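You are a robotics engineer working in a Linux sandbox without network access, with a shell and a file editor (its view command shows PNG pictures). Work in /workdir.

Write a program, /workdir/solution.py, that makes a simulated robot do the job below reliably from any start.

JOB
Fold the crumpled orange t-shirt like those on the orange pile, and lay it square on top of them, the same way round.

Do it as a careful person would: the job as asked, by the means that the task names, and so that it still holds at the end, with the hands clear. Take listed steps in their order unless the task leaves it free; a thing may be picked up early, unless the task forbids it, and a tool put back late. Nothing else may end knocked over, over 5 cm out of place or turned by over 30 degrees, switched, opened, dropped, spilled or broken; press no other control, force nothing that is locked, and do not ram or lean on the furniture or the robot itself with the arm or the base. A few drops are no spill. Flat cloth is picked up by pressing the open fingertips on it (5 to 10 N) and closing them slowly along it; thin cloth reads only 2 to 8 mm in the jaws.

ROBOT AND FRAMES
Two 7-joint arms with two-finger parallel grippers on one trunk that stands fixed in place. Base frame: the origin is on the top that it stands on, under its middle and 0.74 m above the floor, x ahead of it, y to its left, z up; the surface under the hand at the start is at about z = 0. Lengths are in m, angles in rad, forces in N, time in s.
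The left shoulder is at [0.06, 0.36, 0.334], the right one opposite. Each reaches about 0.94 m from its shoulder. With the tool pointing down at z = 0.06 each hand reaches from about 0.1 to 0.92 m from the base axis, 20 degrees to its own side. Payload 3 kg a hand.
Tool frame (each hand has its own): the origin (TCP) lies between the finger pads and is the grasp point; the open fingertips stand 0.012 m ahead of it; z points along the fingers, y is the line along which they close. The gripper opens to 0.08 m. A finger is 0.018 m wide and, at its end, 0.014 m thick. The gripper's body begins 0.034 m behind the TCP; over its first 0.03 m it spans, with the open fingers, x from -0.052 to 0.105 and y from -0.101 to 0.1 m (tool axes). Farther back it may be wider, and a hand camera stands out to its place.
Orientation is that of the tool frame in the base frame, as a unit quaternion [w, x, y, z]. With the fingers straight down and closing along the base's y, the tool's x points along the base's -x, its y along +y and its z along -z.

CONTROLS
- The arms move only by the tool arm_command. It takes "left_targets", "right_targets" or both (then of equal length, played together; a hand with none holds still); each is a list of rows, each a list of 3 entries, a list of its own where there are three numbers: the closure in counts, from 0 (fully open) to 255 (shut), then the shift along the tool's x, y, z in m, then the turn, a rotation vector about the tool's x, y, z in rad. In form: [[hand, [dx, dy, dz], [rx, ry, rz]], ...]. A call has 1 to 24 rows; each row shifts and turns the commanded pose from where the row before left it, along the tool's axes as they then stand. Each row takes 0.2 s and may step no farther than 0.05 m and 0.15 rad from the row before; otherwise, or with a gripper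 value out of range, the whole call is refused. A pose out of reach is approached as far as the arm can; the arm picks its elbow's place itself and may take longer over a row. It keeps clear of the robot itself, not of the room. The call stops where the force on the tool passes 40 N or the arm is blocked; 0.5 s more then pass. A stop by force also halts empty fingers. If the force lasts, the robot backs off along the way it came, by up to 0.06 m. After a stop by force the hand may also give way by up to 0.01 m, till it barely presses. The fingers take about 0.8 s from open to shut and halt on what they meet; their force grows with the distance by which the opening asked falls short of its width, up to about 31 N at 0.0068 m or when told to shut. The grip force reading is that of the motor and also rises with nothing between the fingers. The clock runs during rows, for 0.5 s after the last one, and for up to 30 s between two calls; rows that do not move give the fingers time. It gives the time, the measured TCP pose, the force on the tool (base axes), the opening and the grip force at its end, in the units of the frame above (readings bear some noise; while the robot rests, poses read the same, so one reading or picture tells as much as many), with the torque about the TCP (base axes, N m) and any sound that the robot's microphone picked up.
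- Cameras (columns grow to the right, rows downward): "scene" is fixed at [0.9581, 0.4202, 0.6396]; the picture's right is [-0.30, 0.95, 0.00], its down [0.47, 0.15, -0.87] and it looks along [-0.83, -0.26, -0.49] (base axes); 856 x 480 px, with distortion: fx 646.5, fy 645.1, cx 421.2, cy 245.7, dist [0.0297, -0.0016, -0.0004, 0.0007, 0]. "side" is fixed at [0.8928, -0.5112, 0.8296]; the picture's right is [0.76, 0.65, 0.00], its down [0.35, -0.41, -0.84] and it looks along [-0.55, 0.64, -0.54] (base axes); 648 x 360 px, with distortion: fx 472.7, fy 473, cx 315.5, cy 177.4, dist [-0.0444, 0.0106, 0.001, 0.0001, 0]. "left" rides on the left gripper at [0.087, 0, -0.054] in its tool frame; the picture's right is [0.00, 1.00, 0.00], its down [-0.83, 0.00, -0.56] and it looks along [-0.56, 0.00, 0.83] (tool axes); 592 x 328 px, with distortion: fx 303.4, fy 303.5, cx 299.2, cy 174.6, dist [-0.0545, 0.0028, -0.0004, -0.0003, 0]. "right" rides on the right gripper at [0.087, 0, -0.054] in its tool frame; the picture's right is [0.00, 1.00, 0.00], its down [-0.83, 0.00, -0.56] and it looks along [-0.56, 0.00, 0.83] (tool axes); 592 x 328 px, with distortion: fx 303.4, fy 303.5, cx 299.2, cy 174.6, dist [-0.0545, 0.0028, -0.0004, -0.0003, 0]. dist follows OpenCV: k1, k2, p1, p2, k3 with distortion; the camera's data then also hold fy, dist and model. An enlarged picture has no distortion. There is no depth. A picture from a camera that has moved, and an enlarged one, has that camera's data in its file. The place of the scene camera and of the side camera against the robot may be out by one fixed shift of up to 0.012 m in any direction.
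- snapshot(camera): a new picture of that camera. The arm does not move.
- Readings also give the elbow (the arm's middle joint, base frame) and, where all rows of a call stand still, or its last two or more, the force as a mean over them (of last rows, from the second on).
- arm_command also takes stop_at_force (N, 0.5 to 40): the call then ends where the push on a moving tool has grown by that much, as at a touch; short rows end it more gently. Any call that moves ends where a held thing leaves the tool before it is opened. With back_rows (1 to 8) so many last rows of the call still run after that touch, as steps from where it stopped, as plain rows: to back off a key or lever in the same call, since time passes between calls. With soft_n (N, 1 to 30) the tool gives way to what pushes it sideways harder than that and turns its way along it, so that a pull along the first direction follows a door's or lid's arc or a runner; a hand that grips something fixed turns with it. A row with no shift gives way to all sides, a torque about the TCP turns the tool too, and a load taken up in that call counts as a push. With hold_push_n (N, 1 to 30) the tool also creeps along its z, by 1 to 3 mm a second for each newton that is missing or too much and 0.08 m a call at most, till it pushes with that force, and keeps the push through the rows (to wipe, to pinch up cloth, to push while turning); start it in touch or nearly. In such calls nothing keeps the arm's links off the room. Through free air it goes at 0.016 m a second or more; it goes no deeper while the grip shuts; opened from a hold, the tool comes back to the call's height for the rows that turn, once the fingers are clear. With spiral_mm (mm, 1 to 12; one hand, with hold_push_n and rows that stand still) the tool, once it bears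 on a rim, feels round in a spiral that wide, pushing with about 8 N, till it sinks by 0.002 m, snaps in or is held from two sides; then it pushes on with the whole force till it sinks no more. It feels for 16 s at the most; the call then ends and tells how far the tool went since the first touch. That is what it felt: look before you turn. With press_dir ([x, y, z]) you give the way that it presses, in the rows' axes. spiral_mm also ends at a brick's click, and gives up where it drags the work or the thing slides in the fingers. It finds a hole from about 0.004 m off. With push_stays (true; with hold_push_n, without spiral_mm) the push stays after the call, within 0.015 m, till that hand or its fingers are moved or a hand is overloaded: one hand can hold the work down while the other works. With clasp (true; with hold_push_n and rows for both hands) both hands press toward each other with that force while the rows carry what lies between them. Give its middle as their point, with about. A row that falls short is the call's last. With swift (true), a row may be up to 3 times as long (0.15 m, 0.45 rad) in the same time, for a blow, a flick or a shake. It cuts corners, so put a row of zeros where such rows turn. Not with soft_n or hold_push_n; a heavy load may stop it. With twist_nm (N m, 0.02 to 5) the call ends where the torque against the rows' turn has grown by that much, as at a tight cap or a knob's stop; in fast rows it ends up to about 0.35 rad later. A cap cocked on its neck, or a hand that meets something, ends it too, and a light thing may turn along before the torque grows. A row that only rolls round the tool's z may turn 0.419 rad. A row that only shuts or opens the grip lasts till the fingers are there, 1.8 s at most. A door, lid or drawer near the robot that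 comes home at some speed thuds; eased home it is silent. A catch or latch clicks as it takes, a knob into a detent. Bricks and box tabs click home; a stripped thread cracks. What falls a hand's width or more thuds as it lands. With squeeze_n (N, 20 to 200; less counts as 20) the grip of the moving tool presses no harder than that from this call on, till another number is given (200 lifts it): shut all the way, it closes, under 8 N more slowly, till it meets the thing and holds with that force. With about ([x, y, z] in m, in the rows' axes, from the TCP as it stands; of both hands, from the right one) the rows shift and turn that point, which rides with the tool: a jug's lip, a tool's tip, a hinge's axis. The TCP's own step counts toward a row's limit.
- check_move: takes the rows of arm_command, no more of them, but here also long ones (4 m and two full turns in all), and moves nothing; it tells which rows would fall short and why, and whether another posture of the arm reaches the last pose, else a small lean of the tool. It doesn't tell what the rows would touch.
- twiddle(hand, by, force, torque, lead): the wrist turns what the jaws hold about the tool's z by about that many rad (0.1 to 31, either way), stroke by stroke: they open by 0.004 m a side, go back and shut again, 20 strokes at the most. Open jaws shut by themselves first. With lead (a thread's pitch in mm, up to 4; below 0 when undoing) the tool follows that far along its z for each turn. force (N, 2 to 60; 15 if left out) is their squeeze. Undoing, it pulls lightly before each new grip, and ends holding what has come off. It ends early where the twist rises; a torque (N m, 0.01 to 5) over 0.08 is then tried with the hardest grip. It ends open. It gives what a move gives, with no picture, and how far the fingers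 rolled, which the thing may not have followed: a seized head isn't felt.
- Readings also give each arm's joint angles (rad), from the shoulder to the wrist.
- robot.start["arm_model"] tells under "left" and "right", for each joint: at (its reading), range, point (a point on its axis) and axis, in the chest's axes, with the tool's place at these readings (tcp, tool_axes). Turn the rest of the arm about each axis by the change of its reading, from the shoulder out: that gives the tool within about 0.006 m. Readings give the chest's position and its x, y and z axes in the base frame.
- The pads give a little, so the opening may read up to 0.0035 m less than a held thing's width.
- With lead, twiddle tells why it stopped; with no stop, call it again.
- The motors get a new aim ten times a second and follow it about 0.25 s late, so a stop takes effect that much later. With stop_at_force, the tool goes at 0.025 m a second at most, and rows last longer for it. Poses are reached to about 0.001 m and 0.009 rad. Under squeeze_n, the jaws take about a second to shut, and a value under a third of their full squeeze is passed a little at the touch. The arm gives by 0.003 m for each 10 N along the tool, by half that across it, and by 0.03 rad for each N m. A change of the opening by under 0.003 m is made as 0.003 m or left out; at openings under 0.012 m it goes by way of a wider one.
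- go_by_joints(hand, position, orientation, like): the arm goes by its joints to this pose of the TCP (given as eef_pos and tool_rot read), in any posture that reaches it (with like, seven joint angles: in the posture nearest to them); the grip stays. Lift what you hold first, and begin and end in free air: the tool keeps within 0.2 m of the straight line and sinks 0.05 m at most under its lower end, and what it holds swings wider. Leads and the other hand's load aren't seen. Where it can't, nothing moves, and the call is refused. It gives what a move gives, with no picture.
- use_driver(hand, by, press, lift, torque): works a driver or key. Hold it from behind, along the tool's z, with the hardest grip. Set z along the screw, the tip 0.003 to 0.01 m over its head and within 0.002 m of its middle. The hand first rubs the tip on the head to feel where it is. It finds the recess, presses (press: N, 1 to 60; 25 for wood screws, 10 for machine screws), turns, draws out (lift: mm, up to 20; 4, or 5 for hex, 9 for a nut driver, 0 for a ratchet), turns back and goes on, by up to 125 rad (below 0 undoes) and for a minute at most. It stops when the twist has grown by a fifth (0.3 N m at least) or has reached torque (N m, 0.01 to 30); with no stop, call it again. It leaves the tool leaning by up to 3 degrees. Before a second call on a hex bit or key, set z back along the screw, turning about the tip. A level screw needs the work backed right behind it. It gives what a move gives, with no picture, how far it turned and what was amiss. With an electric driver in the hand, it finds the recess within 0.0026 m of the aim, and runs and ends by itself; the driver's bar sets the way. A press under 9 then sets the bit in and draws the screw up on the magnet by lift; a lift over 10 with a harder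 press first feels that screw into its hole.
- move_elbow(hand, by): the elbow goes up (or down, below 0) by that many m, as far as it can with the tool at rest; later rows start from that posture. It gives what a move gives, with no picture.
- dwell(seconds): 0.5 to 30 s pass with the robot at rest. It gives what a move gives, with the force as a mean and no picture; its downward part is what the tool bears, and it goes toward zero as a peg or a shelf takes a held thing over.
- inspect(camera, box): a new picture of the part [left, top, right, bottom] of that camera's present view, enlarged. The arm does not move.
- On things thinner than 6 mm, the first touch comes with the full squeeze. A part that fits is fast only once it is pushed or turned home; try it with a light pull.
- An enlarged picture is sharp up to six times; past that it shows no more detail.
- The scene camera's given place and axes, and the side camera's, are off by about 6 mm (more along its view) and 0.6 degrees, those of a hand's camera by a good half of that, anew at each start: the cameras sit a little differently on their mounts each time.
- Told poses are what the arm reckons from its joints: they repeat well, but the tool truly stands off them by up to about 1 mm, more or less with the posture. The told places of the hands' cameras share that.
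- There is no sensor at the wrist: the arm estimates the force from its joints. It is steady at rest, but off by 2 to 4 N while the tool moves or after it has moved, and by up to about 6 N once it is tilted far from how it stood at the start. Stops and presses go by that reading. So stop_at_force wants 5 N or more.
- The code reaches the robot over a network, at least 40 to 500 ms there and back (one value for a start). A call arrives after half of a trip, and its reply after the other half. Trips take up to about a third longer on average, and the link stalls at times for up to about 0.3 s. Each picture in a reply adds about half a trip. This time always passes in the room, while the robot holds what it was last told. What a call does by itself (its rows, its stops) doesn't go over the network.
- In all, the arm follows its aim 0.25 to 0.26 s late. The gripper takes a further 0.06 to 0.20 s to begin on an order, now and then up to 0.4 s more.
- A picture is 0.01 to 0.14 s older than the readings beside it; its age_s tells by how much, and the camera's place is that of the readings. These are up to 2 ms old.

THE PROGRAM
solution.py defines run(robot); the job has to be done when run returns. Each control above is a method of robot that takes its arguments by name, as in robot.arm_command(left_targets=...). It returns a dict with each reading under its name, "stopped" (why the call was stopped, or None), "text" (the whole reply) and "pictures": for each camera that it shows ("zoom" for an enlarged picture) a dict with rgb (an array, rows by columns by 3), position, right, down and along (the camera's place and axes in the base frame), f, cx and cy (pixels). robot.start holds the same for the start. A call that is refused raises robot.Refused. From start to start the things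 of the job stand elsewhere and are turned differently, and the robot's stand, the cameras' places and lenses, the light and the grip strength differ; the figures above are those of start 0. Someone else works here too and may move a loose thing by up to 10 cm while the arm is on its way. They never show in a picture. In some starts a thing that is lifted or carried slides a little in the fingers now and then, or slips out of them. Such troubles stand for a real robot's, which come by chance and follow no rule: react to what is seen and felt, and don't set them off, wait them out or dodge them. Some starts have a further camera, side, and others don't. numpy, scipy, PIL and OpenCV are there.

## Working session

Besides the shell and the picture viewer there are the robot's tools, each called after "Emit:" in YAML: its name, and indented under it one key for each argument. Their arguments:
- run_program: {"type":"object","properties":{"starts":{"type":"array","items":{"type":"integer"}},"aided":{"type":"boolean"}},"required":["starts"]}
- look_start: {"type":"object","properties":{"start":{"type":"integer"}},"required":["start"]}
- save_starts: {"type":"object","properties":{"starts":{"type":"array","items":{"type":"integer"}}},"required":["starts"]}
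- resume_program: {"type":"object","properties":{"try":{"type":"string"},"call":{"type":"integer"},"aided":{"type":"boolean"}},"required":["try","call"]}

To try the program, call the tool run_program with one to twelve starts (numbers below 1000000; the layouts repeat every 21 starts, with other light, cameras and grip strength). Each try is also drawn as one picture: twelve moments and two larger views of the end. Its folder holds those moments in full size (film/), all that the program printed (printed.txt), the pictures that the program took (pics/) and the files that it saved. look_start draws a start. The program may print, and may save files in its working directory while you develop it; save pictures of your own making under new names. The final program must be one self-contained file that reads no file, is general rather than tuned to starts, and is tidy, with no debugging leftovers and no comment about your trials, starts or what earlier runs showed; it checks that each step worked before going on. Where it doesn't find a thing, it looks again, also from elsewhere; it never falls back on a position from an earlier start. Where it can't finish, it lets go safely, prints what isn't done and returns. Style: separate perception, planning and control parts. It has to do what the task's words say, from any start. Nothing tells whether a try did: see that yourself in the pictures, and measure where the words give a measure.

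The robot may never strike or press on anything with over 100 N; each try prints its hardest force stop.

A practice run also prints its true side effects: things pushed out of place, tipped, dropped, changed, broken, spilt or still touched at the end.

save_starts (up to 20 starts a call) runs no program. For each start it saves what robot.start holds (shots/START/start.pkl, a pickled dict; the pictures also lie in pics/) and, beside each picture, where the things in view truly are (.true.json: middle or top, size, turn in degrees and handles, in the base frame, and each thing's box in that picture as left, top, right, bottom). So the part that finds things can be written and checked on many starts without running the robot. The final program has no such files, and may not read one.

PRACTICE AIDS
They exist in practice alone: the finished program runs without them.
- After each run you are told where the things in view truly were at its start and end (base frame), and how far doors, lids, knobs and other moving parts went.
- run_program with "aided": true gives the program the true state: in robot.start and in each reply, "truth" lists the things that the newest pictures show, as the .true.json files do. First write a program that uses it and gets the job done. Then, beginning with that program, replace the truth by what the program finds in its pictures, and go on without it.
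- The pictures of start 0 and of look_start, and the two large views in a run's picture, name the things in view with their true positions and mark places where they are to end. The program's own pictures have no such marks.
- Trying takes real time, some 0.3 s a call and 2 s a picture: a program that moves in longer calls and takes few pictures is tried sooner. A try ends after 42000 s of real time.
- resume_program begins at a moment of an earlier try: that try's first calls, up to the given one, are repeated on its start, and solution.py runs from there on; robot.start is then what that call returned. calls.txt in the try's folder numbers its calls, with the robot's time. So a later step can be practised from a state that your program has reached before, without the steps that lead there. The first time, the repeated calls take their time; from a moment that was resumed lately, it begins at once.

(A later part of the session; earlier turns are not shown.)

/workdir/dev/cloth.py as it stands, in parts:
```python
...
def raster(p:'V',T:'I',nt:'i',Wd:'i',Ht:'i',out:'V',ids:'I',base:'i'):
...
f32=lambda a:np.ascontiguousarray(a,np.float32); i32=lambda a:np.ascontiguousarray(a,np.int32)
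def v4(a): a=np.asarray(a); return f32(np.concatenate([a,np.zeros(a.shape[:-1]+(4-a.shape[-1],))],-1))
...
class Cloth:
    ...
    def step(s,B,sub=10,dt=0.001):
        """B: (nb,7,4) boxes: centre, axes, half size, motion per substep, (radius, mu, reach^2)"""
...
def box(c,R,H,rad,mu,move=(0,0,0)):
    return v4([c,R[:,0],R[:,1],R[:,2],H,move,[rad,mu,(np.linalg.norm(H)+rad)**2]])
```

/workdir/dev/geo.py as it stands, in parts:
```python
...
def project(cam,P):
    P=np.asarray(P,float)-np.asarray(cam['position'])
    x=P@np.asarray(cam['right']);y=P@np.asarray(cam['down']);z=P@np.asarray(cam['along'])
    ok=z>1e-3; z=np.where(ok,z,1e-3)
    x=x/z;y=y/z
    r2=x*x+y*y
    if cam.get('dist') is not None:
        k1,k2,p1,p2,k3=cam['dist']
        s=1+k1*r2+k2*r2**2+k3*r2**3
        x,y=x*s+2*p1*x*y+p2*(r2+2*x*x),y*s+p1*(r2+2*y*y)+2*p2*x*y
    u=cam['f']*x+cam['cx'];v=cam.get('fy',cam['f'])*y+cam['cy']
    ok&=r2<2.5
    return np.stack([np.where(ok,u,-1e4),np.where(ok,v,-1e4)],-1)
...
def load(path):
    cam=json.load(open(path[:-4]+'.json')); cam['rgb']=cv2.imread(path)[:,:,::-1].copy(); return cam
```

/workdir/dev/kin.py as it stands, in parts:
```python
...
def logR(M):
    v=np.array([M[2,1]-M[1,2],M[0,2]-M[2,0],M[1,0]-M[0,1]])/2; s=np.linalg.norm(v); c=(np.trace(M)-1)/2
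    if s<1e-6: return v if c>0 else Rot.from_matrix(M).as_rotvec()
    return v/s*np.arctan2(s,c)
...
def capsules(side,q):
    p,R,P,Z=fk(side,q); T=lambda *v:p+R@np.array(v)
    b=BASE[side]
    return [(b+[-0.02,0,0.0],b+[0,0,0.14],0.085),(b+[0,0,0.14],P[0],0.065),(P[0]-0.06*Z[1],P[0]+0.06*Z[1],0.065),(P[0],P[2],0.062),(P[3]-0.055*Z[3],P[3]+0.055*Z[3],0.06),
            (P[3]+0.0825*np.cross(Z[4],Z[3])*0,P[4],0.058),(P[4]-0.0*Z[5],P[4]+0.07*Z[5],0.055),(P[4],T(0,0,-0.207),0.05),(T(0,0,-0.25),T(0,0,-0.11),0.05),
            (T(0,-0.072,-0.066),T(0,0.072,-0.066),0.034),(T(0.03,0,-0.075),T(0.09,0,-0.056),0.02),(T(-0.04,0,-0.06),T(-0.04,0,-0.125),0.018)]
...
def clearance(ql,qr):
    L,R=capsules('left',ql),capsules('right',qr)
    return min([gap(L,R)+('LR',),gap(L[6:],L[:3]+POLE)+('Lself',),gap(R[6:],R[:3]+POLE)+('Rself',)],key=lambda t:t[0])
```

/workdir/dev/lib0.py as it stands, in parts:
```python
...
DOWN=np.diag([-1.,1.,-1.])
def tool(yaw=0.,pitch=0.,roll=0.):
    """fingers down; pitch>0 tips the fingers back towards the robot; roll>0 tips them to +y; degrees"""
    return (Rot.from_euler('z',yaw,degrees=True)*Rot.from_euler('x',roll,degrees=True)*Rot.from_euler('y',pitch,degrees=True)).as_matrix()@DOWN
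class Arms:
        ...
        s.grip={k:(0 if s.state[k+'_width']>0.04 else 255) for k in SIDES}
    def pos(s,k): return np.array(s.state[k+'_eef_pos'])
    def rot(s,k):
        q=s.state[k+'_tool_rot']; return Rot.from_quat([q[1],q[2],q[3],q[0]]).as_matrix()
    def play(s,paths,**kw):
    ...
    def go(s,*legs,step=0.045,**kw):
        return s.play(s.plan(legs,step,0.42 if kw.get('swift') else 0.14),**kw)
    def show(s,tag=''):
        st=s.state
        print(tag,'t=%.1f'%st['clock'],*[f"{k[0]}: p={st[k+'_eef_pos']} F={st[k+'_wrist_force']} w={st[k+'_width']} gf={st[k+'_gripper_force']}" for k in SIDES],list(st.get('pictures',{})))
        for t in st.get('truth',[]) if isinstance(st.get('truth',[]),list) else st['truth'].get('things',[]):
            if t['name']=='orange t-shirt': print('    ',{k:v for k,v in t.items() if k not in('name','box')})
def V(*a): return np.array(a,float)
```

```bash
cd /workdir; cat > dev/mock.py <<'E'
"""Rough local stand-in for the robot: kinematic arms, XPBD cloth, simple renderer."""
import numpy as np, cv2, os, pickle, time, json
from scipy.spatial.transform import Rotation as Rot
from cloth import *; import kin, geo
SIDES=('left','right'); HERE=os.path.dirname(os.path.abspath(__file__))
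CAM_P=np.array([0.087,0,-0.054]); CAM_R=np.array([[0,1,0],[-0.8266,0,-0.5628],[-0.5628,0,0.8266]])
PILES=[(.32,.53),(.37,.48),(.37,.58),(.37,.38),(.32,.38),(.32,.48),(.37,.38),(.37,.48),(.37,.48),(.37,.38),(.32,.38),(.32,.33),(.37,.43),(.37,.58),(.37,.48),(.37,.38),(.37,.38),(.37,.38),(.37,.38),(.37,.38),(.27,.53)]
def boxmesh(c,R,H,n=2):
    V=[];T=[];g=np.linspace(-1,1,n+1)
    for ax in range(3):
        for sg in(-1,1):
            o=len(V)
            for a in g:
                for b in g: V.append(np.roll([sg,a,b],ax))
            for i in range(n):
                for j in range(n): k=o+i*(n+1)+j; T+=[[k,k+1,k+n+1],[k+1,k+n+2,k+n+1]]
    return c+(np.array(V)*H)@R.T,np.array(T)
def capmesh(a,b,r):
    d=b-a; L=np.linalg.norm(d); z=d/max(L,1e-9); x=np.cross(z,[0.3,0.5,0.8]); x/=np.linalg.norm(x); y=np.cross(z,x)
    prof=[(-r,0),(-.7*r,.7*r),(0,r),(L/3,r),(2*L/3,r),(L,r),(L+.7*r,.7*r),(L+r,0)]; an=np.arange(10)*np.pi/5
    V=np.concatenate([a+z*h+q*(np.outer(np.cos(an),x)+np.outer(np.sin(an),y)) for h,q in prof])
    return V,np.array([t for i in range(7) for j in range(10) for t in([i*10+j,i*10+(j+1)%10,i*10+10+j],[i*10+(j+1)%10,i*10+10+(j+1)%10,i*10+10+j])])
def heap(seed,c):
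    f=f'{HERE}/heaps/{seed}_{c.n}.npy'
    if os.path.exists(f): return np.load(f)
    rs=np.random.RandomState(seed); B=f32([box([0,0,-0.02],np.eye(3),[2,2,0.02],0.0015,0.6)]); k=rs.randint(c.n); p0=c.x[k,:3].copy()
    c.w[k]=0; ph=rs.rand(4)*6.3
    for i in range(520):
        t=i/100; z=min(t*0.45,0.7) if t<2.4 else max(0.06,0.7-(t-2.4)*0.3); a=np.clip(t-2,0,1)*0.05
        c.tgt[k,:3]=[p0[0]+a*np.sin(3*t+ph[0]),p0[1]+a*np.sin(2.3*t+ph[1]),z+0.003]
        if i==460: c.w[k]=1
        c.step(B)
    x=c.x.copy(); x[:,:2]-=x[:,:2].mean(0); os.makedirs(HERE+'/heaps',exist_ok=True); np.save(f,x); return x
class Robot:
    class Refused(Exception): pass
    def __init__(s,seed,out=None,flat=None,trouble=False,**kw):
        rs=s.rs=np.random.RandomState(seed+1000); s.out=out; s.trouble=trouble; s.frames=[]; s.warn=[]; s.calls=0; s.npic=0
        px,py=PILES[seed%21]; s.pile=np.array([px,py]); s.pile_yaw=np.radians(1); s.table=(px-0.43,px+0.37,py-1.06,py+0.14)
        c=s.c=Cloth(**kw); a=rs.rand()*6.28; ctr=[px+rs.uniform(-.07,.03),py-rs.uniform(.35,.44),0]
        if flat is None: x=heap(seed%40,c)[:,:3]
        else: ctr=[flat[0],flat[1],0]; a=flat[2]; x=(s.c.rest-[0,0.245,0])*([1,1,.0015] if flat[3] else [-1,1,-.0015])+[0,0,.003]
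        c.x[:,:3]=Rot.from_euler('z',a).apply(x)+ctr; c.v[:]=0
        s.t=0; s.trip=rs.uniform(.04,.5); s.strength=rs.uniform(15,34); s.cast=rs.uniform(.8,1.1)*rs.uniform(.94,1.06,3); s.H={}
        for k,y in zip(SIDES,(py-0.12,py-0.6)):
            p=np.array([rs.uniform(.45,.6),y,rs.uniform(.27,.37)]); R=np.diag([-1.,1,-1])
            s.H[k]=dict(cp=p.copy(),cR=R.copy(),p=p.copy(),R=R.copy(),m=p.copy(),mR=R.copy(),q=kin.ik(k,p,R)[0],w=0.08,cw=0.08,held=None,F=np.zeros(3),bias=rs.randn(3),
                        ep=rs.randn(3)*0.002,eR=Rot.from_rotvec(rs.randn(3)*0.0035).as_matrix(),ap=p.copy(),aR=R.copy())
        s.tex=s.texture(); s.start=s.reply(); s.start['pictures']={k:s.picture(k) for k in SIDES}; s.cpu=time.process_time()
    def texture(s):
        D=s.c.D; u,v=np.meshgrid(np.arange(-400,400)/1000,np.arange(0,600)/1000); tex=[]
        n=cv2.GaussianBlur(np.random.RandomState(0).randn(*u.shape),(0,0),1.5)*0.15+1
        for sd in(1,-1):
            im=np.ones(u.shape+(3,))*[186,94,38]*n[...,None]; dep=D['front'] if sd>0 else D['back']
            e=np.hypot(u/(D['neck'][0]+.015),(v-D['neck'][1])/(dep+.015)); im[(e<1)&(e>.9)]*=.8; im[np.abs(v-.016)<.002]*=.85
            if sd>0:
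                r=np.hypot(u,v-D['print_y']); im[r<.058]=(205,205,190); im[r<.043]=(50,88,90); im[r<.019]=(205,205,190); im[r<.007]=(50,88,90)
            tex.append(im)
        return f32(tex)
    def render(s,cam,W,Ht):
        c=s.c; ms=[(c.x[:,:3],c.T,None)]
        for k,h in s.H.items():
            p,R=h['p'],h['R']
            for i,(a,b,r) in enumerate(kin.capsules(k,h['q'])[:9]): ms.append(capmesh(a,b,r)+((200,200,200),))
            ms.append(boxmesh(p+R@[0,0,-.066],R,[.03,.1,.032],4)+((200,200,200),))
            for sg in(-1,1): ms+=[boxmesh(p+R@[0,sg*(h['w']/2+.007),.001],R,[.009,.007,.011])+((50,48,46),),boxmesh(p+R@[0,sg*(h['w']/2+.016),-.02],R,[.01,.008,.018])+((160,163,160),)]
            if np.linalg.norm(cam['position']-p-R@CAM_P)>.02: ms.append(boxmesh(p+R@CAM_P,R,[.016]*3)+((30,30,30),))
        for a,b,r in kin.POLE: ms.append(capmesh(a,b,r)+((55,55,65),))
        PR=Rot.from_euler('z',s.pile_yaw).as_matrix(); ms.append(boxmesh(np.r_[s.pile,.0205],PR,[.122,.1075,.0205],6)+((186,94,38),))
        V=np.concatenate([m[0] for m in ms]); o=np.cumsum([0]+[len(m[0]) for m in ms]); T=i32(np.concatenate([m[1]+k for m,k in zip(ms,o)])); part=np.concatenate([[i]*len(m[1]) for i,m in enumerate(ms)])
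        uv=geo.project(cam,V); z=(V-cam['position'])@cam['along']; iz=np.where((z>.012)&(uv[:,0]>-9e3),1/np.maximum(z,1e-3),-1)
        out=np.zeros((Ht*W,4),np.float32); ids=np.full(Ht*W,-1,np.int32); raster(v4(np.c_[uv,iz]),T,len(T),W,Ht,out,ids,0)
        U,Vv=np.meshgrid(np.arange(W),np.arange(Ht)); x=(U.ravel()-cam['cx'])/cam['f']; y=(Vv.ravel()-cam['cy'])/cam['f']
        if 'dist' in cam:
            k=1
            for _ in range(4): k=1+cam['dist'][0]*(x*x+y*y)/k**2
            x,y=x/k,y/k
        ray=np.outer(x,cam['right'])+np.outer(y,cam['down'])+cam['along']; d=np.where(ray[:,2]<-1e-3,-cam['position'][2]/np.minimum(ray[:,2],-1e-3),1e3); G=cam['position']+ray*d[:,None]
        tb=s.table; on=(G[:,0]>tb[0])&(G[:,0]<tb[1])&(G[:,1]>tb[2])&(G[:,1]<tb[3]); im=np.where(on[:,None],[155.,157,148],[52.,88,54]); depth=np.where(on,d,3.)
        m=(ids>=0)&(out[:,2]*depth>.999); t=T[ids[m]]; b=np.c_[1-out[m,0]-out[m,1],out[m,:2]]; pt=part[ids[m]]; depth[m]=1/out[m,2]
        N=np.cross(V[t[:,1]]-V[t[:,0]],V[t[:,2]]-V[t[:,0]]); N/=np.linalg.norm(N,axis=1,keepdims=True)+1e-12; N*=-np.sign((N*ray[m]).sum(1))[:,None]
        col=np.array([q[2] or (0,0,0) for q in ms],float)[pt]; cl=pt==0; r=(c.rest[t[cl]]*b[cl][...,None]).sum(1)
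        col[cl]=s.tex[(c.side[ids[m][cl]]<0)*1,np.clip(r[:,1]*1000,0,599).astype(int),np.clip(r[:,0]*1000+400,0,799).astype(int)]
        pl=(pt==len(ms)-1)&(N[:,2]>.9); r=((V[t[pl]]*b[pl][...,None]).sum(1)-np.r_[s.pile,0])@PR
        col[pl]=s.tex[0,np.clip((c.D['neck'][1]-.122+.01-r[:,0])*1000,0,599).astype(int),(r[:,1]*1000+400).astype(int)]
        im[m]=col*(.62+.38*N@[.25,.15,.956])[:,None]; im=f32(im.reshape(Ht,W,3)); depth=f32(depth.reshape(Ht,W))
        ao=np.clip((depth-cv2.GaussianBlur(np.minimum(depth,3),(0,0),4))/.03,0,1)*(depth<2.9); im*=(1-.35*ao)[...,None]
        return im
    def picture(s,k,box_=None):
        h=s.H[k]; mk=lambda p,R:dict(position=h['p']+h['R']@p,**dict(zip(('right','down','along'),R@h['R'].T)))
        lens=dict(f=303.4,fy=303.4,cx=299.2,cy=174.6,dist=np.array([-.0545,0,0,0,0]),model='radial')
        if box_ is not None:
            l,t,r,b=box_; z=min(592/(r-l),328/(b-t))*.97; lens=dict(f=303.4*z,cx=296-((l+r)/2-299.2)*z,cy=164-((t+b)/2-174.6)*z)
        im=s.render({**mk(CAM_P+h['ep'],CAM_R@h['eR']),**lens},592,328); im=cv2.GaussianBlur(im,(0,0),.9)*s.cast+s.rs.randn(328,592,1)*2
        pic={**mk(CAM_P,CAM_R),**lens,'rgb':np.clip(im,0,255).astype(np.uint8),'age_s':.03}; return pic
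    def overview(s):
        p=np.array([1.35,-0.35,1.05]); a=np.array([.35,0,.17])-p; a/=np.linalg.norm(a); r=np.cross(a,[0,0,1]); r/=np.linalg.norm(r)
        im=np.clip(s.render(dict(position=p,right=r,down=np.cross(a,r),along=a,f=330,cx=140,cy=115),280,230),0,255).astype(np.uint8)
        cv2.putText(im,'%d %.0fs'%(s.calls,s.t),(2,12),0,.45,(255,255,0),1); return im
    def reply(s,stopped=None):
        d=dict(stopped=stopped,text='',clock=round(s.t,1),pictures={}); c=s.c
        for k,h in s.H.items():
            q=Rot.from_matrix(h['R']).as_quat(); d[k+'_eef_pos']=list(map(float,h['p'].round(4))); d[k+'_tool_rot']=list(map(float,q[[3,0,1,2]].round(3)))
            d[k+'_wrist_force']=d[k+'_mean force']=list(map(float,(h['F']+h['bias']+s.rs.randn(3)*.8).round(1))); d[k+'_width']=round(h['w'],4); d[k+'_gripper_force']=s.strength if h['cw']<h['w']+1e-4<.02 else 0.1
            d[k+'_joint angles']=list(h['q'].round(3))
        P=lambda k:list(map(float,c.x[c.marks[k],:3].round(3)))
        d['truth']=[dict(name='orange t-shirt',own_corners=[P('hem-'),P('hem+'),P('tip+'),P('tip-')],neck=list(map(float,((c.x[c.marks['neck+']]+c.x[c.marks['neck-']])[:3]/2).round(3))))]
        s.cpu=time.process_time(); return d
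    def note(s,m): s.warn.append('call %d t=%.1f: %s'%(s.calls,s.t,m))
    def tick(s,push=()):
        c=s.c; tb=s.table; B=[box([(tb[0]+tb[1])/2,(tb[2]+tb[3])/2,-.02],np.eye(3),[(tb[1]-tb[0])/2,(tb[3]-tb[2])/2,.02],.0015,c.mu_table),
           box(np.r_[s.pile,.0205],Rot.from_euler('z',s.pile_yaw).as_matrix(),[.114,.1,.0125],.009,.6),box([0,0,.3],np.eye(3),[0.005,0.005,.3],.045,.3)]
        B+=[box([.05,y,.2],np.eye(3),[.015,.005,.2],.07,.3) for y in(-.36,.36)]; active=False
        for k,h in s.H.items():
            p0=h['p'].copy()
            for a,b in(('m','ap'),('p','m')): h[a]=h[a]+(h[b]-h[a])*.085
            for a,b in(('mR','aR'),('R','mR')):
                w=kin.logR(h[a].T@h[b])
                if w@w>1e-10: h[a]=h[a]@Rot.from_rotvec(w*.085).as_matrix()
            p,R=h['p'],h['R']; low=p[2]+.012*R[2,2]-.009*abs(R[2,0])-(h['w']/2+.012)*abs(R[2,1]); fl=s.floor(p); h['press']=0
            if low<fl: p[2]+=fl-low; h['press']=(p[2]-h['ap'][2])*3300
            if h['cw']<h['w']-1e-5 and h['held'] is None and h['w']>.012:
                L=(c.x[:,:3]-p)@R; i=np.flatnonzero((abs(L[:,0])<.0105)&(abs(L[:,1])<h['w']/2+.011)&(L[:,2]>-.03)&(L[:,2]<.0145)&(c.w>0)); L=L[i]; E=L.copy()
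                if len(i):
                    mid,half=(L[:,1].max()+L[:,1].min())/2,np.ptp(L[:,1])/2; E[:,1]=.002*(L[:,1]-mid)/max(half,.005); E[:,2]=np.maximum(-.03,np.minimum(L[:,2],.0095)-.85*np.maximum(0,half-.008-abs(L[:,1]-mid)))
                h['held']=[i,L,E,h['w']]; c.w[i]=0; h['stop']=min(.012,.0012+.00022*len(i)) if len(i) else 0
            if h['held'] is not None and h['cw']>h['w']+.002: s.drop(h); h['held']=None
            h['w']+=np.clip(max(h['cw'],h.get('stop',0) if h['held'] is not None else 0)-h['w'],-.001,.001)
            if h['held'] is not None and len(h['held'][0]):
                i,L,E,w0=h['held']; f=np.clip((w0-h['w'])/(w0-h['stop']),0,1); c.tgt[i,:3]=p+(L+(E-L)*f)@R.T; active=True; h['F']=h['F']*.8+.2*c.f[i,:3].sum(0)
                if f>=1 and np.linalg.norm(h['F'])>s.strength*.9 and not h['press']: s.note(k+' torn out'); s.drop(h)
                elif s.trouble and p[2]>.15 and s.rs.rand()<.00012: s.note(k+' slipped'); s.drop(h)
            else: h['F']=np.zeros(3)
            mv=(p-p0)/10; near=np.linalg.norm(c.x[:,:3]-p,axis=1).min()<.13; active|=near
            if near: B+=[box(p0+R@[0,0,-.066],R,[.02,.09,.022],.011,.3,mv),box(p0+R@[0,0,-.18],R,[.01,.01,.06],.04,.3,mv),box(p0+R@[.07,0,-.06],R,[.025,.005,.005],.011,.3,mv)]+[box(p0+R@[0,sg*(h['w']/2+.009),-.016],R,[.004,.002,.017],.005,.3,mv) for sg in(-1,1)]
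        c.calm=0 if active or np.percentile(np.abs(c.v[:,:3]).max(1),99)>.01 else c.calm+1
        if c.calm<20: c.step(f32(B)); s.busy=getattr(s,'busy',0)+.01
        s.t+=.01
    def drop(s,h): i=h['held'][0]; s.c.w[i]=1; h['held'][0]=i[:0]; h['stop']=0
    def floor(s,p):
        tb=s.table
        if not(tb[0]<p[0]<tb[1] and tb[2]<p[1]<tb[3]): return -1
        return .041 if (abs(p[:2]-s.pile)<[.122,.1075]).all() else .0005
    def wait(s,t):
        for _ in range(int(round(t*100))): s.tick()
    def begin(s): s.calls+=1; s.wait(min(30,time.process_time()-s.cpu)+s.trip/2)
    def end(s,stopped=None):
        s.wait(s.trip/2)
        if s.out: s.frames.append(s.overview())
        return s.reply(stopped)
    def arm_command(s,left_targets=None,right_targets=None,swift=False,stop_at_force=None,hold_push_n=None,squeeze_n=None,push_stays=None):
        rows={k:r for k,r in zip(SIDES,(left_targets,right_targets)) if r is not None}; n=len(next(iter(rows.values()))); lim=3 if swift else 1
        json.dumps(rows)
        for r in rows.values():
            if len(r)!=n or not 1<=n<=24 or any(not 0<=g<=255 or np.linalg.norm(d)>.05*lim or np.linalg.norm(w)>(max(.419,.15*lim) if abs(w[0])+abs(w[1])<1e-9 else .15*lim) for g,d,w in r) or swift and hold_push_n: raise s.Refused('bad rows')
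        s.begin(); stopped=None; F0={k:s.H[k]['F'].copy() for k in rows}
        for i in range(n):
            old={};T=.2
            for k,r in rows.items():
                h=s.H[k]; g,d,w=r[i]; old[k]=(h['ap'].copy(),h['aR'].copy()); h['cp']=h['cp']+h['cR']@d; h['cR']=h['cR']@Rot.from_rotvec(w).as_matrix()
                q,e,er=kin.ik(k,h['cp'],h['cR'],h['q'],25); T=max(T,np.abs(q-h['q']).max()/2.2); h['q']=q; h['goal']=kin.fk(k,q)[:2] if e>.003 or er>.02 else (h['cp'].copy(),h['cR'].copy())
                if e>.006 or er>.05: s.note('%s short by %.3f m %.2f rad at %s q=%s'%(k,e,er,h['cp'].round(2),q.round(1)))
                cw=.08*(1-g/255)
                if abs(cw-h['cw'])>1e-4 and np.abs(np.r_[d,w]).max()<1e-6: T=max(T,abs(cw-h['w'])/.1+.2)
                h['cw']=cw
                if stop_at_force: T=max(T,np.linalg.norm(d)/.025)
            g=kin.clearance(s.H['left']['q'],s.H['right']['q'])
            if g[0]<.005: s.note('clearance %.3f %s %s L%s R%s'%(g[0],g[1],g[2],s.H['left']['cp'].round(2),s.H['right']['cp'].round(2)))
            m=int(round(T*100))
            for j in range(1,m+1):
                for k in rows:
                    h=s.H[k]; p,R=old[k]
                    if hold_push_n and h.get('press',0)<hold_push_n: dz=h['cR'][:,2]*(.00016 if not h.get('press') else .00005); p+=dz; h['cp']=h['cp']+dz; h['goal']=(h['goal'][0]+dz,h['goal'][1])
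                    h['ap']=p+(h['goal'][0]-p)*j/m; h['aR']=R@Rot.from_rotvec(kin.logR(R.T@h['goal'][1])*j/m).as_matrix()
                s.tick()
                if stop_at_force and any(np.linalg.norm(s.H[k]['F']-F0[k])+s.H[k]['press']>stop_at_force for k in rows): stopped='touch'
                if any(s.H[k]['press']>40 for k in rows): stopped='force'; s.note('pressed 40 N')
                if stopped: break
            if stopped:
                for k in rows: h=s.H[k]; h['cp']=h['p'].copy(); h['cR']=h['R'].copy(); h['ap']=h['p'].copy(); h['aR']=h['R'].copy()
                break
        s.wait(.5); return s.end(stopped)
    def dwell(s,seconds): s.begin(); s.wait(seconds); return s.end()
    def shot(s,name,k,box_=None):
        s.begin(); pic=s.picture(k,box_); s.wait(s.trip); s.npic+=1
        if s.out: cv2.imwrite(f'{s.out}/pics/{s.calls:03d}_{name}.png',pic['rgb'][:,:,::-1]); json.dump({a:np.asarray(b).tolist() for a,b in pic.items() if a!='rgb'},open(f'{s.out}/pics/{s.calls:03d}_{name}.json','w'))
        r=s.reply(); r['pictures']={name:pic}; return r
    def snapshot(s,camera): return s.shot(camera,camera if camera in SIDES else 'left')
    def inspect(s,camera,box): return s.shot('zoom',camera,box)
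    def verdict(s):
        c=s.c; P=(c.x[:,:2]-s.pile)@Rot.from_euler('z',s.pile_yaw).as_matrix()[:2,:2]; lo,hi=P.min(0),P.max(0); edge=np.r_[lo+[.122,.1075],hi-[.122,.1075]]
        neck=(P[c.marks['neck+']]+P[c.marks['neck-']])/2; k=np.argmin(np.linalg.norm(c.rest-[0,c.D['print_y']+.08,1],axis=1)); top=c.x[np.linalg.norm(P-P[k],axis=1)<.012,2].max()-c.x[k,2]
        return dict(ok=bool(np.abs(edge).max()<.025 and np.abs(hi-lo-[.244,.215]).max()<.025 and top<.003 and abs(neck[1])<.025 and neck[0]<-.08),edges=(edge*1000).round().astype(int).tolist(),neck=(neck*1000).round().astype(int).tolist(),top=round(float(top),3),zmax=round(float(c.x[:,2].max()),3))
    def film(s,name='film',cols=7,first=0,most=35):
        F=s.frames[first:]; F=[F[int(i)] for i in np.linspace(0,len(F)-1,min(most,len(F)))]; F+=[F[0]*0]*(-len(F)%cols)
        cv2.imwrite(f'{s.out}/{name}.png',np.vstack([np.hstack(F[i:i+cols]) for i in range(0,len(F),cols)])[:,:,::-1])
E
cat > dev/runlocal.py <<'E'
import sys,os,time,shutil,traceback,contextlib,importlib.util,argparse
os.environ['OMP_NUM_THREADS']=os.environ['OPENBLAS_NUM_THREADS']='1'
sys.path.insert(0,os.path.dirname(os.path.abspath(__file__)))
import mock,pickle,cv2; cv2.setNumThreads(1)
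ap=argparse.ArgumentParser(); ap.add_argument('seeds',nargs='+',type=int); ap.add_argument('-f',default='/workdir/solution.py'); ap.add_argument('-k',default='{}'); ap.add_argument('-o',default='/workdir/local'); a=ap.parse_args()
src=open(a.f).read()
def one(seed):
    out=f'{a.o}/{seed}'; shutil.rmtree(out,ignore_errors=True); os.makedirs(out+'/pics'); os.chdir(out); t=time.time()
    r=mock.Robot(seed,out,**eval(a.k)); ns={'__name__':'solution'}; err=''
    with open('printed.txt','w',buffering=1) as f, contextlib.redirect_stdout(f):
        try: exec(compile(src,a.f,'exec'),ns); ns['run'](r)
        except Exception: err=traceback.format_exc()[-600:]; print(err)
    r.wait(1); r.frames.append(r.overview()); r.film(); open('warn.txt','w').write('\n'.join(r.warn)); pickle.dump((r.c.x,r.frames),open('end.pkl','wb'))
    last=open('printed.txt').read().strip().split('\n')[-1][:100]
    print(seed,'sim %.0fs busy %.0fs real %.0fs'%(r.t,getattr(r,'busy',0),time.time()-t),r.verdict(),'warn',len(r.warn),'|',last,err,flush=True)
if len(a.seeds)==1: one(a.seeds[0])
else:
    import multiprocessing as mp
    with mp.Pool(2) as p: list(p.imap_unordered(one,a.seeds))
E
cat > dev/e3.py <<'E'
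import json
LOG=open('log.txt','w',buffering=1)
def project(cam,P):
    P=np.asarray(P,float)-cam['position']; z=P@cam['along']; ok=z>1e-3; z=np.where(ok,z,1e-3); x=P@cam['right']/z; y=P@cam['down']/z; r2=x*x+y*y
    s=1+cam['dist'][0]*r2+cam['dist'][1]*r2*r2 if 'dist' in cam else 1
    ok&=r2<2.0
    return np.stack([np.where(ok,cam['f']*x*s+cam['cx'],-1e3),np.where(ok,cam['f']*y*s+cam['cy'],-1e3)],-1).astype(np.float32)
def orange(rgb):
    r,g,b=np.moveaxis(cv2.GaussianBlur(rgb,(0,0),0.7).astype(np.float32)+2,-1,0)
    return ((r>1.45*g)&(r>1.9*b)&(g>0.95*b)&(r>35)).astype(np.uint8)
def on_plane(cam,P):
    uv=project(cam,P); return cv2.remap(orange(cam['rgb']),uv[...,0],uv[...,1],cv2.INTER_NEAREST)
XS,YS=np.meshgrid(np.arange(0.08,0.8,0.002),np.arange(-0.7,0.75,0.002),indexing='ij')
def top(cam,z=0.005): return on_plane(cam,np.stack([XS,YS,XS*0+z],-1))
def blob_at(m,x,y):
    n,lab,st,ce=cv2.connectedComponentsWithStats(m); best=None
    for i in range(1,n):
        if st[i,4]<600: continue
        P=np.c_[XS[lab==i],YS[lab==i]]; d=np.linalg.norm(P-[x,y],axis=1).min()
        if best is None or d<best[0]: best=(d,P)
    return best[1]
SG={'left':1,'right':-1}; OTHER={'left':'right','right':'left'}
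def run(robot):
    A=Arms(robot); t0=time.time()
    def truth():
        T=A.state.get('truth',[]); T=T if isinstance(T,list) else T['things']
        for t in T:
            if t['name']=='orange t-shirt': return t
    def S(tag):
        st=A.state; print(tag,'t=%.1f real=%.0f'%(st['clock'],time.time()-t0),*[f"{k[0]}: p={st[k+'_eef_pos']} F={st[k+'_wrist_force']} w={st[k+'_width']}" for k in SIDES],st['stopped'],'\n     ',{k:v for k,v in (truth() or {}).items() if k in('own_corners','neck','lies_open','top_z')},file=LOG)
    def snap(c):
        r=robot.snapshot(camera=c); A.state={**A.state,**r}; return r['pictures'][c]
    def pinch(spots,others={},slow=False):
        A.go({**{k:(V(p[0],p[1],0.09),R,0) for k,(p,R) in spots.items()},**others,'step':0.11},{**{k:(V(p[0],p[1],0.021),) for k,(p,R) in spots.items()},'step':0.04},swift=True)
        A.go({**{k:() for k in spots},'n':4},{k:(None,None,255) for k in spots},hold_push_n=7); S('pinched')
        if A.state['stopped']: A.go({k:(None,None,255) for k in spots}); S('again')
    variant=VARIANT(robot); print('variant',variant,file=LOG)
    A.go(dict(left=(V(0.42,0.40,0.52),tool(0,34)),right=(V(0.42,-0.10,0.52),tool(0,34))),swift=True,step=0.1)
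    pile=blob_at(top(snap('left'),0.04),0.35,0.62).mean(0); m=top(snap('right'),0.02); m[YS>pile[1]-0.14]=0; P=blob_at(m,0.35,0); c=P.mean(0)
    yc=min(0.0,pile[1]-0.45); xc=0.42; print('pile',pile,'heap',c,file=LOG)
    def watch(k): return (V(xc,yc+SG[k]*0.32,0.42),tool(-90*SG[k],-15),0)
    if variant in(0,1):
        ax=np.linalg.eigh(np.cov(P.T))[1][:,1]; ax*=-np.sign(ax[1]); s=P@ax; tip=P[s>s.max()-0.03].mean(0)-ax*0.012
        pinch({'right':(tip,tool(np.degrees(np.arctan2(-ax[1],-ax[0]))))},{'left':(V(xc,0.42,0.5),tool(-90,-15))})
    else:
        A.go(dict(right=(V(c[0],c[1],0.12),tool(60)),left=(V(xc,0.42,0.5),tool(-90,-15))),dict(right=(V(c[0],c[1],0.045),),step=0.05),dict(right=(None,None,255)),swift=True,step=0.11); S('grabbed')
    hold='right'
    for rnd in range(2):
        free=OTHER[hold]; p=A.pos(hold); R=tool(-90*SG[hold]); y0=yc+SG[hold]*0.03
        legs=[{hold:(V(p[0],(p[1]+y0)/2,0.36),R),free:(None,None,0),'step':0.08},{hold:(V(0.38,y0,0.68),),free:watch(free),'step':0.09}]
        if variant%2: legs+=[{hold:(V(0.38,y0,z),),'step':0.14} for z in(0.56,0.68,0.56,0.68)]
        A.go(*legs,{hold:(),'n':2},swift=True); S('hung')
        if A.state[hold+'_width']<0.0005: print('lost'); return
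        cam=snap(free); Xg,Zg=np.meshgrid(np.arange(0.2,0.56,0.003),np.arange(0.0,0.6,0.003)); m=on_plane(cam,np.stack([Xg,Xg*0+y0,Zg],-1)); low=Zg[m>0].min() if m.any() else 0.4
        print('low',low,file=LOG)
        if rnd: snap('side')
        A.go({hold:(V(xc,y0,0.68-low),),'step':0.08},{hold:(V(xc,y0+SG[hold]*0.27,max(0.16,0.68-low-0.2)),),'step':0.055},swift=True); S('trailed')
        m=top(snap(free)); m[(YS>pile[1]-0.13)]=0; P=blob_at(m,xc,y0+SG[hold]*0.1); s=P[:,1]*SG[free]; tip=P[s>s.max()-0.008].mean(0); inner=P[np.linalg.norm(P-tip,axis=1)<0.06].mean(0); ax=(inner-tip)/np.linalg.norm(inner-tip)
        print('tip',tip,ax,file=LOG); span=0.68-low
        pinch({free:(tip+ax*0.022,tool(np.degrees(np.arctan2(ax[1],ax[0]))))})
        hold=free
    def stretch(d,x=0.5,z=0.56):
        A.go({k:(A.pos(k)*[1,1,0]+[0,0,0.33],) for k in SIDES},{k:(V(x,yc+SG[k]*(d/2-0.05),z),tool(-90*SG[k])) for k in SIDES},step=0.08,swift=True); S('raised')
        A.go({k:(V(x,yc+SG[k]*(d/2+0.06),z),) for k in SIDES},stop_at_force=5); S('stretched')
        d=A.pos('left')[1]-A.pos('right')[1]-0.015
        A.go(*[{k:(V(x+dx,yc+SG[k]*d/2,z+dz),) for k in SIDES} for dx,dz in((0,0),(0,-.11),(0,0),(0,-.11),(0,0))],{'left':(),'n':2},step=0.14,swift=True); S('shaken'); snap('side'); snap('scene')
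        return d
    def lay(d,x1,length):
        R={k:tool(0,30)@DOWN@tool(-90*SG[k]) for k in SIDES}
        A.go({k:(V(0.68,yc+SG[k]*d/2,length-0.07),) for k in SIDES},{**{k:(V(x1+0.07,yc+SG[k]*d/2,0.08),R[k]) for k in SIDES},'step':0.06},{**{k:(V(x1,yc+SG[k]*d/2,0.04),) for k in SIDES},'step':0.04},{k:(None,None,0) for k in SIDES},step=0.08,swift=True); S('laid')
        A.go({k:(A.pos(k)+[0,0,0.12],) for k in SIDES},dict(left=(V(0.42,yc+0.2,0.60),tool(0,34)),right=(V(0.42,yc-0.2,0.60),tool(0,34))),step=0.11,swift=True); snap('left'); snap('right'); S('looked')
    d=stretch(span-0.04); lay(d,0.27,0.42)
    C=np.array(truth()['own_corners'])
    if np.linalg.norm(C[2]-C[3])<0.5:
        def aim(i):
            ax=np.mean(C[:,:2],0)-C[i,:2]; ax/=np.linalg.norm(ax); return C[i,:2]+ax*0.025,ax
        l,r=(2,3) if C[2,1]>C[3,1] else (3,2); spots={}
        for k,i in zip(SIDES,(l,r)):
            p,ax=aim(i); yaw=np.degrees(np.arctan2(ax[1],ax[0])); mid=-45*SG[k]; spots[k]=(p,tool((yaw-mid+90)%180-90+mid))
        if np.linalg.norm(C[2]-C[3])<0.24: print('sleeves too close'); return
        pinch(spots); d=stretch(0.56); lay(d,0.27,0.42); C=np.array(truth()['own_corners'])
    l,r=(0,1) if C[0,1]>C[1,1] else (1,0)
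    if np.linalg.norm(C[0]-C[1])<0.2: print('hem too close'); return
    pinch({k:(C[i,:2]+[-0.018,-SG[k]*0.018],tool(-45*SG[k]+90*SG[k]*(variant%2))) for k,i in zip(SIDES,(l,r))})
    d=stretch(0.33); lay(d,0.2,0.49)
    for k in SIDES: robot.inspect(camera=k,box=[150,20,450,300])
def VARIANT(robot): return int(round(robot.start['right_eef_pos'][0]*1e4))%4
E
cat dev/lib0.py dev/e3.py > solution.py; python3 dev/runlocal.py 0 1; for s in 0 1; do cut -c1-150 local/$s/warn.txt | awk 'NR%3==1' | head -12; done; grep -v own_c local/0/log.txt | cut -c1-170 | head -30
```

```text
0 sim 10s busy 8s real 10s {'ok': False, 'edges': [-107, -579, -44, -372], 'neck': [72, -411], 'top': 0.0, 'zmax': 0.075} warn 0 | lost 
1 sim 48s busy 48s real 41s {'ok': False, 'edges': [-80, -663, -26, -305], 'neck': [56, -331], 'top': 0.0, 'zmax': 0.049} warn 0 | sleeves too close 
variant 3
pile [0.29912975 0.53139807] heap [0.26369521 0.06822046]
grabbed t=5.3 real=3 l: p=[0.42, 0.42, 0.5] F=[-0.5, 2.6, 2.0] w=0.08 r: p=[0.2635, 0.0682, 0.0451] F=[0.6, -0.7, 0.1] w=0.0 None 
hung t=9.1 real=5 l: p=[0.4199, 0.3199, 0.4201] F=[-0.1, 1.6, -0.1] w=0.08 r: p=[0.3803, -0.03, 0.6799] F=[0.9, -1.2, -0.1] w=0.0 None 
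```

View /workdir/local/1/film.png

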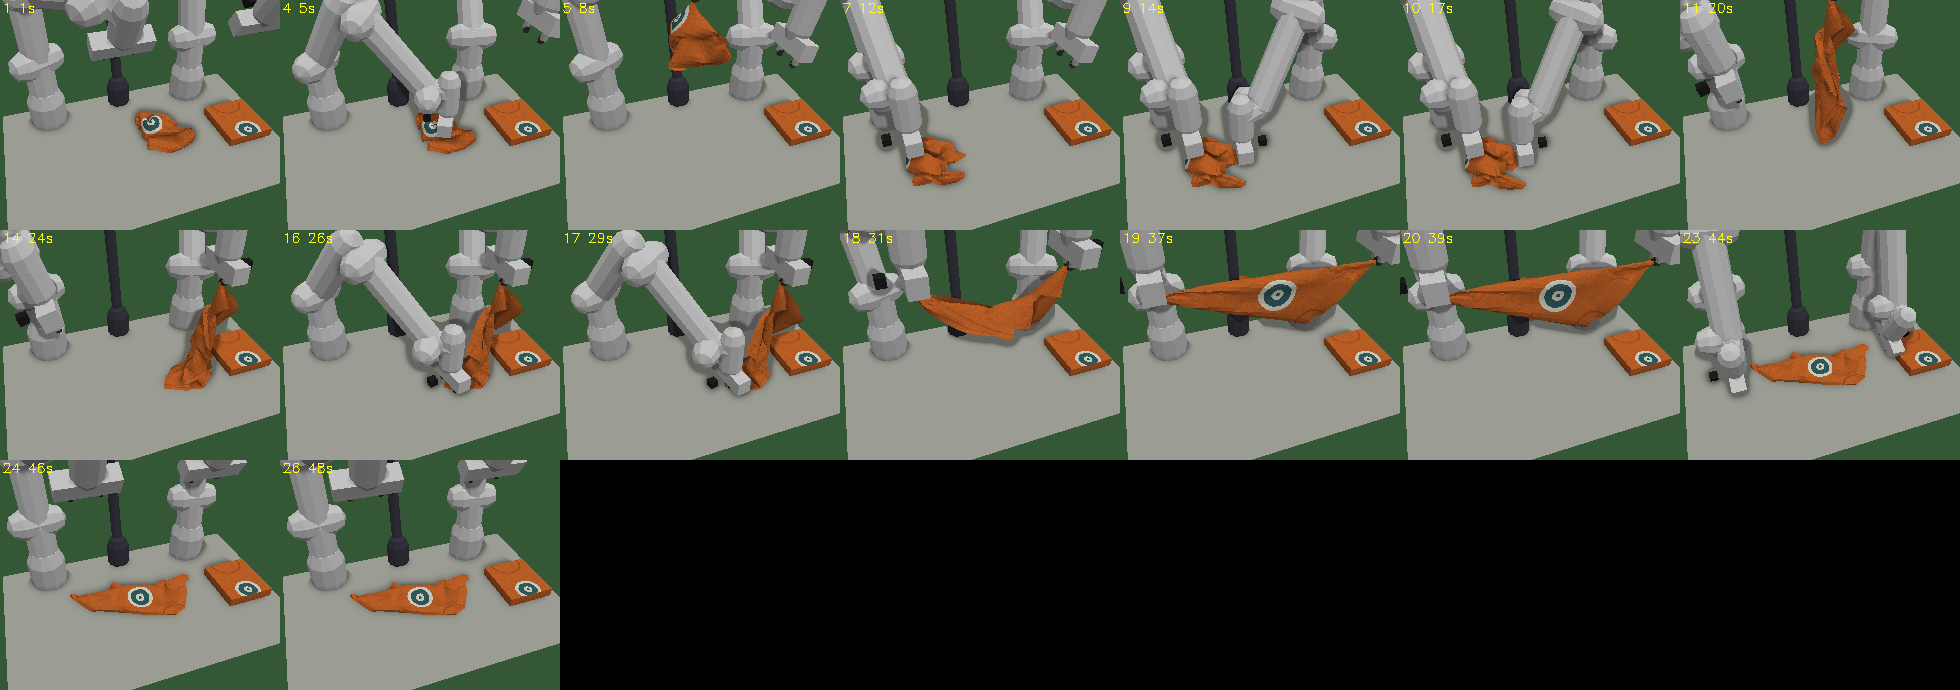

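```bash
cd /workdir; python3 - <<'E'
s=open('dev/e3.py').read()
s=s.replace("if np.linalg.norm(C[2]-C[3])<0.5:","if 0.22<np.linalg.norm(C[2]-C[3]) and abs(C[2,1]-C[3,1])<0.5:").replace("        if np.linalg.norm(C[2]-C[3])<0.24: print('sleeves too close'); return\n","")
s=s.replace("def S(tag):\n","def S(tag):\n        if time.time()-t0>5000: raise SystemExit\n")
s=s.replace("def run(robot):","def run(robot):\n    try: job(robot)\n    except SystemExit: print('out of time')\ndef job(robot):")
open('dev/e3.py','w').write(s)
E
cat dev/lib0.py dev/e3.py > solution.py; python3 dev/runlocal.py 2 3 4 5; for s in 2 3 4 5; do cut -c1-150 local/$s/warn.txt | awk 'NR%3==1' | head -8; done
```

```text
2 sim 99s busy 99s real 102s {'ok': False, 'edges': [-105, -646, -113, -504], 'neck': [-65, -499], 'top': 0.056, 'zmax': 0.071} warn 1 | stopped: touch 
3 sim 75s busy 75s real 162s {'ok': False, 'edges': [-49, -572, -184, -479], 'neck': [-98, -433], 'top': 0.035, 'zmax': 0.057} warn 5 | hem too close 
4 sim 102s busy 102s real 100s {'ok': False, 'edges': [-53, -618, -3, -452], 'neck': [2, -545], 'top': 0.037, 'zmax': 0.103} warn 0 | stopped: touch 
5 sim 98s busy 98s real 93s {'ok': False, 'edges': [-55, -415, -28, -179], 'neck': [50, -238], 'top': 0.034, 'zmax': 0.086} warn 53 | hem too close 
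call 30 t=58.9: left torn out
call 17 t=30.3: clearance -0.002 (11, 8) LR L[0.42 0.23 0.3 ] R[0.38 0.14 0.09]
call 19 t=34.7: clearance -0.010 (6, 8) LR L[0.42 0.23 0.32] R[0.38 0.14 0.25]
call 28 t=58.2: right short by 0.048 m 0.13 rad at [ 0.24 -0.25  0.09] q=[-0.6 -1.6  1.8 -3.   1.7  1.5 -0.7]
call 28 t=58.6: clearance 0.003 (4, 0) Rself L[0.55 0.06 0.06] R[ 0.24 -0.25  0.06]
call 30 t=63.5: right short by 0.017 m 0.06 rad at [ 0.24 -0.25  0.17] q=[-1.6  0.2  2.3 -2.8  2.9  3.7 -2.5]
call 30 t=64.1: right short by 0.167 m 0.21 rad at [ 0.29 -0.25  0.37] q=[-2.5  0.4  2.9 -2.7  2.9  3.7 -2.9]
call 30 t=64.8: right short by 0.371 m 0.68 rad at [ 0.45 -0.23  0.51] q=[-2.9  0.3  2.9 -2.7  2.7  3.7 -2.9]
call 31 t=67.9: right short by 0.480 m 0.77 rad at [ 0.54 -0.19  0.62] q=[-2.9  0.3  2.9 -2.6  2.6  3.7 -2.9]
call 31 t=73.0: right short by 0.563 m 0.85 rad at [ 0.59 -0.13  0.72] q=[-2.9  0.3  2.9 -2.5  2.7  3.7 -2.8]
call 31 t=78.1: right short by 0.650 m 0.91 rad at [ 0.65 -0.08  0.83] q=[-2.9  0.3  2.9 -2.4  2.6  3.7 -2.8]
```

Emit:
run_program:
  starts: [0,14,2,18,9,16]
  aided: true

```text
start 0: the program ran to its end; ended at 95 s after 40 calls; force stops 0; side effects: none; picture: runs/005_start0/film.png
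truly, at the start (base frame, m): orange t-shirt middle [0.316, 0.18, 0.032], its own corners (two of the hem, then the upper outer ends) [[0.282, 0.232, 0.002], [0.313, 0.163, 0.001], [0.282, 0.073, 0.007], [0.243, 0.159, 0.013]], the middle of its top edge [0.279, 0.064, 0.004], 19% lying open; folded orange t-shirt middle [0.319, 0.528, 0.031], turned 91.0 degrees; folded orange t-shirt middle [0.321, 0.536, 0.01], turned 89.0 degrees
truly, at the end (base frame, m): orange t-shirt middle [0.32, -0.045, 0.008], its own corners (two of the hem, then the upper outer ends) [[0.239, 0.253, 0.006], [0.444, 0.127, 0.005], [0.432, -0.238, 0.002], [0.432, -0.03, 0.001]], the middle of its top edge [0.266, -0.254, 0.001], 51% lying open
truly, parts that move: air compressor power switch turns from 0 (shut) to 50 (open) degrees: -0 at the start, -0 to -0 on the way, -0 at the end
stopped: stopped in row 2 (left hand): the force on the tool changed by as much as was asked; the commanded pose now lies on the row's line, as far along as the tool got

start 14: the program ran to its end; ended at 95 s after 51 calls; force stops 0; side effects: none; picture: runs/005_start14/film.png
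truly, at the start (base frame, m): orange t-shirt middle [0.354, 0.078, 0.032], its own corners (two of the hem, then the upper outer ends) [[0.301, 0.109, 0.002], [0.36, 0.061, 0.001], [0.372, -0.033, 0.007], [0.299, 0.027, 0.013]], the middle of its top edge [0.373, -0.042, 0.004], 19% lying open; folded orange t-shirt middle [0.369, 0.478, 0.031], turned 91.0 degrees; folded orange t-shirt middle [0.371, 0.486, 0.01], turned 89.0 degrees
truly, at the end (base frame, m): orange t-shirt middle [0.302, -0.045, 0.008], its own corners (two of the hem, then the upper outer ends) [[0.245, 0.272, 0.005], [0.456, 0.053, 0.01], [0.249, -0.287, 0.023], [0.468, -0.003, 0.007]], the middle of its top edge [0.304, -0.222, 0.002], 46% lying open
truly, parts that move: air compressor power switch turns from 0 (shut) to 50 (open) degrees: -0 at the start, -0 to -0 on the way, -0 at the end
stopped: stopped in row 2 (left hand): the force on the tool changed by as much as was asked; the commanded pose now lies on the row's line, as far along as the tool got
stopped: stopped in row 2 (right hand): the force on the tool changed by as much as was asked; the commanded pose now lies on the row's line, as far along as the tool got
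stopped: stopped in row 3 (left hand): the force on the tool changed by as much as was asked; the commanded pose now lies on the row's line, as far along as the tool got

start 2: the program ran to its end; ended at 122 s after 50 calls; force stops 0; side effects: none; picture: runs/005_start2/film.png
truly, at the start (base frame, m): orange t-shirt middle [0.361, 0.187, 0.032], its own corners (two of the hem, then the upper outer ends) [[0.305, 0.213, 0.002], [0.368, 0.172, 0.001], [0.391, 0.079, 0.007], [0.311, 0.131, 0.013]], the middle of its top edge [0.392, 0.07, 0.004], 19% lying open; folded orange t-shirt middle [0.369, 0.578, 0.031], turned 91.0 degrees; folded orange t-shirt middle [0.371, 0.586, 0.01], turned 89.0 degrees
truly, at the end (base frame, m): orange t-shirt middle [0.358, 0.028, 0.007], its own corners (two of the hem, then the upper outer ends) [[0.224, 0.116, 0.026], [0.201, -0.111, 0.029], [0.503, -0.187, 0.008], [0.475, 0.146, 0.021]], the middle of its top edge [0.545, 0.064, 0.002], 69% lying open
truly, parts that move: air compressor power switch turns from 0 (shut) to 50 (open) degrees: -0 at the start, -0 to -0 on the way, -0 at the end
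stopped: stopped in row 2 (left hand): the force on the tool changed by as much as was asked; the commanded pose now lies on the row's line, as far along as the tool got
stopped: stopped in row 2 (right hand): the force on the tool changed by as much as was asked; the commanded pose now lies on the row's line, as far along as the tool got
stopped: stopped in row 1 (left hand): the force on the tool changed by as much as was asked; the commanded pose now lies on the row's line, as far along as the tool got

start 18: the program ran to its end; ended at 19 s after 11 calls; force stops 0; side effects: none; picture: runs/005_start18/film.png
truly, at the start (base frame, m): orange t-shirt middle [0.334, 0.013, 0.032], its own corners (two of the hem, then the upper outer ends) [[0.314, 0.072, 0.002], [0.328, -0.003, 0.001], [0.276, -0.083, 0.007], [0.259, 0.01, 0.013]], the middle of its top edge [0.271, -0.091, 0.004], 19% lying open; folded orange t-shirt middle [0.369, 0.378, 0.031], turned 91.0 degrees; folded orange t-shirt middle [0.371, 0.386, 0.01], turned 89.0 degrees
truly, at the end (base frame, m): orange t-shirt middle [0.442, -0.393, 0.03], its own corners (two of the hem, then the upper outer ends) [[0.441, -0.384, 0.001], [0.424, -0.399, 0.011], [0.489, -0.431, 0.001], [0.39, -0.388, 0.001]], the middle of its top edge [0.453, -0.486, 0.002], 18% lying open
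lost

start 9: the program ran to its end; ended at 118 s after 50 calls; force stops 0; side effects: none; picture: runs/005_start9/film.png
truly, at the start (base frame, m): orange t-shirt middle [0.315, -0.044, 0.032], its own corners (two of the hem, then the upper outer ends) [[0.274, 0.002, 0.002], [0.315, -0.061, 0.001], [0.298, -0.155, 0.007], [0.246, -0.075, 0.013]], the middle of its top edge [0.295, -0.164, 0.004], 19% lying open; folded orange t-shirt middle [0.369, 0.378, 0.031], turned 91.0 degrees; folded orange t-shirt middle [0.371, 0.386, 0.01], turned 89.0 degrees
truly, at the end (base frame, m): orange t-shirt middle [0.438, 0.108, 0.018], its own corners (two of the hem, then the upper outer ends) [[0.18, 0.097, 0.004], [0.463, 0.156, 0.021], [0.327, 0.15, 0.007], [0.572, 0.095, 0.037]], the middle of its top edge [0.444, 0.039, 0.002], 24% lying open
truly, parts that move: air compressor power switch turns from 0 (shut) to 50 (open) degrees: -0 at the start, -0 to -0 on the way, -0 at the end
stopped: stopped in row 2 (left hand): the force on the tool changed by as much as was asked; the commanded pose now lies on the row's line, as far along as the tool got
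stopped: stopped in row 1 (left hand): the force on the tool changed by as much as was asked; the commanded pose now lies on the row's line, as far along as the tool got
stopped: stopped in row 2 (right hand): the held thing left the tool; the commanded pose is now the measured one

start 16: the program ran to its end; ended at 106 s after 51 calls; force stops 0; side effects: none; picture: runs/005_start16/film.png
truly, at the start (base frame, m): orange t-shirt middle [0.332, 0.015, 0.032], its own corners (two of the hem, then the upper outer ends) [[0.299, 0.067, 0.002], [0.329, -0.002, 0.001], [0.297, -0.092, 0.007], [0.259, -0.005, 0.013]], the middle of its top edge [0.294, -0.101, 0.004], 19% lying open; folded orange t-shirt middle [0.369, 0.378, 0.031], turned 91.0 degrees; folded orange t-shirt middle [0.371, 0.386, 0.01], turned 89.0 degrees
truly, at the end (base frame, m): orange t-shirt middle [0.276, -0.129, 0.014], its own corners (two of the hem, then the upper outer ends) [[0.208, 0.038, 0.03], [0.193, -0.161, 0.062], [0.531, -0.215, 0.008], [0.273, -0.122, 0.015]], the middle of its top edge [0.361, -0.117, 0.011], 33% lying open
truly, parts that move: air compressor power switch turns from 0 (shut) to 50 (open) degrees: -0 at the start, -0 to -0 on the way, -0 at the end
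stopped: stopped in row 2 (right hand): the force on the tool changed by as much as was asked; the commanded pose now lies on the row's line, as far along as the tool got
stopped: stopped in row 1 (left hand): the force on the tool changed by as much as was asked; the commanded pose now lies on the row's line, as far along as the tool got
```

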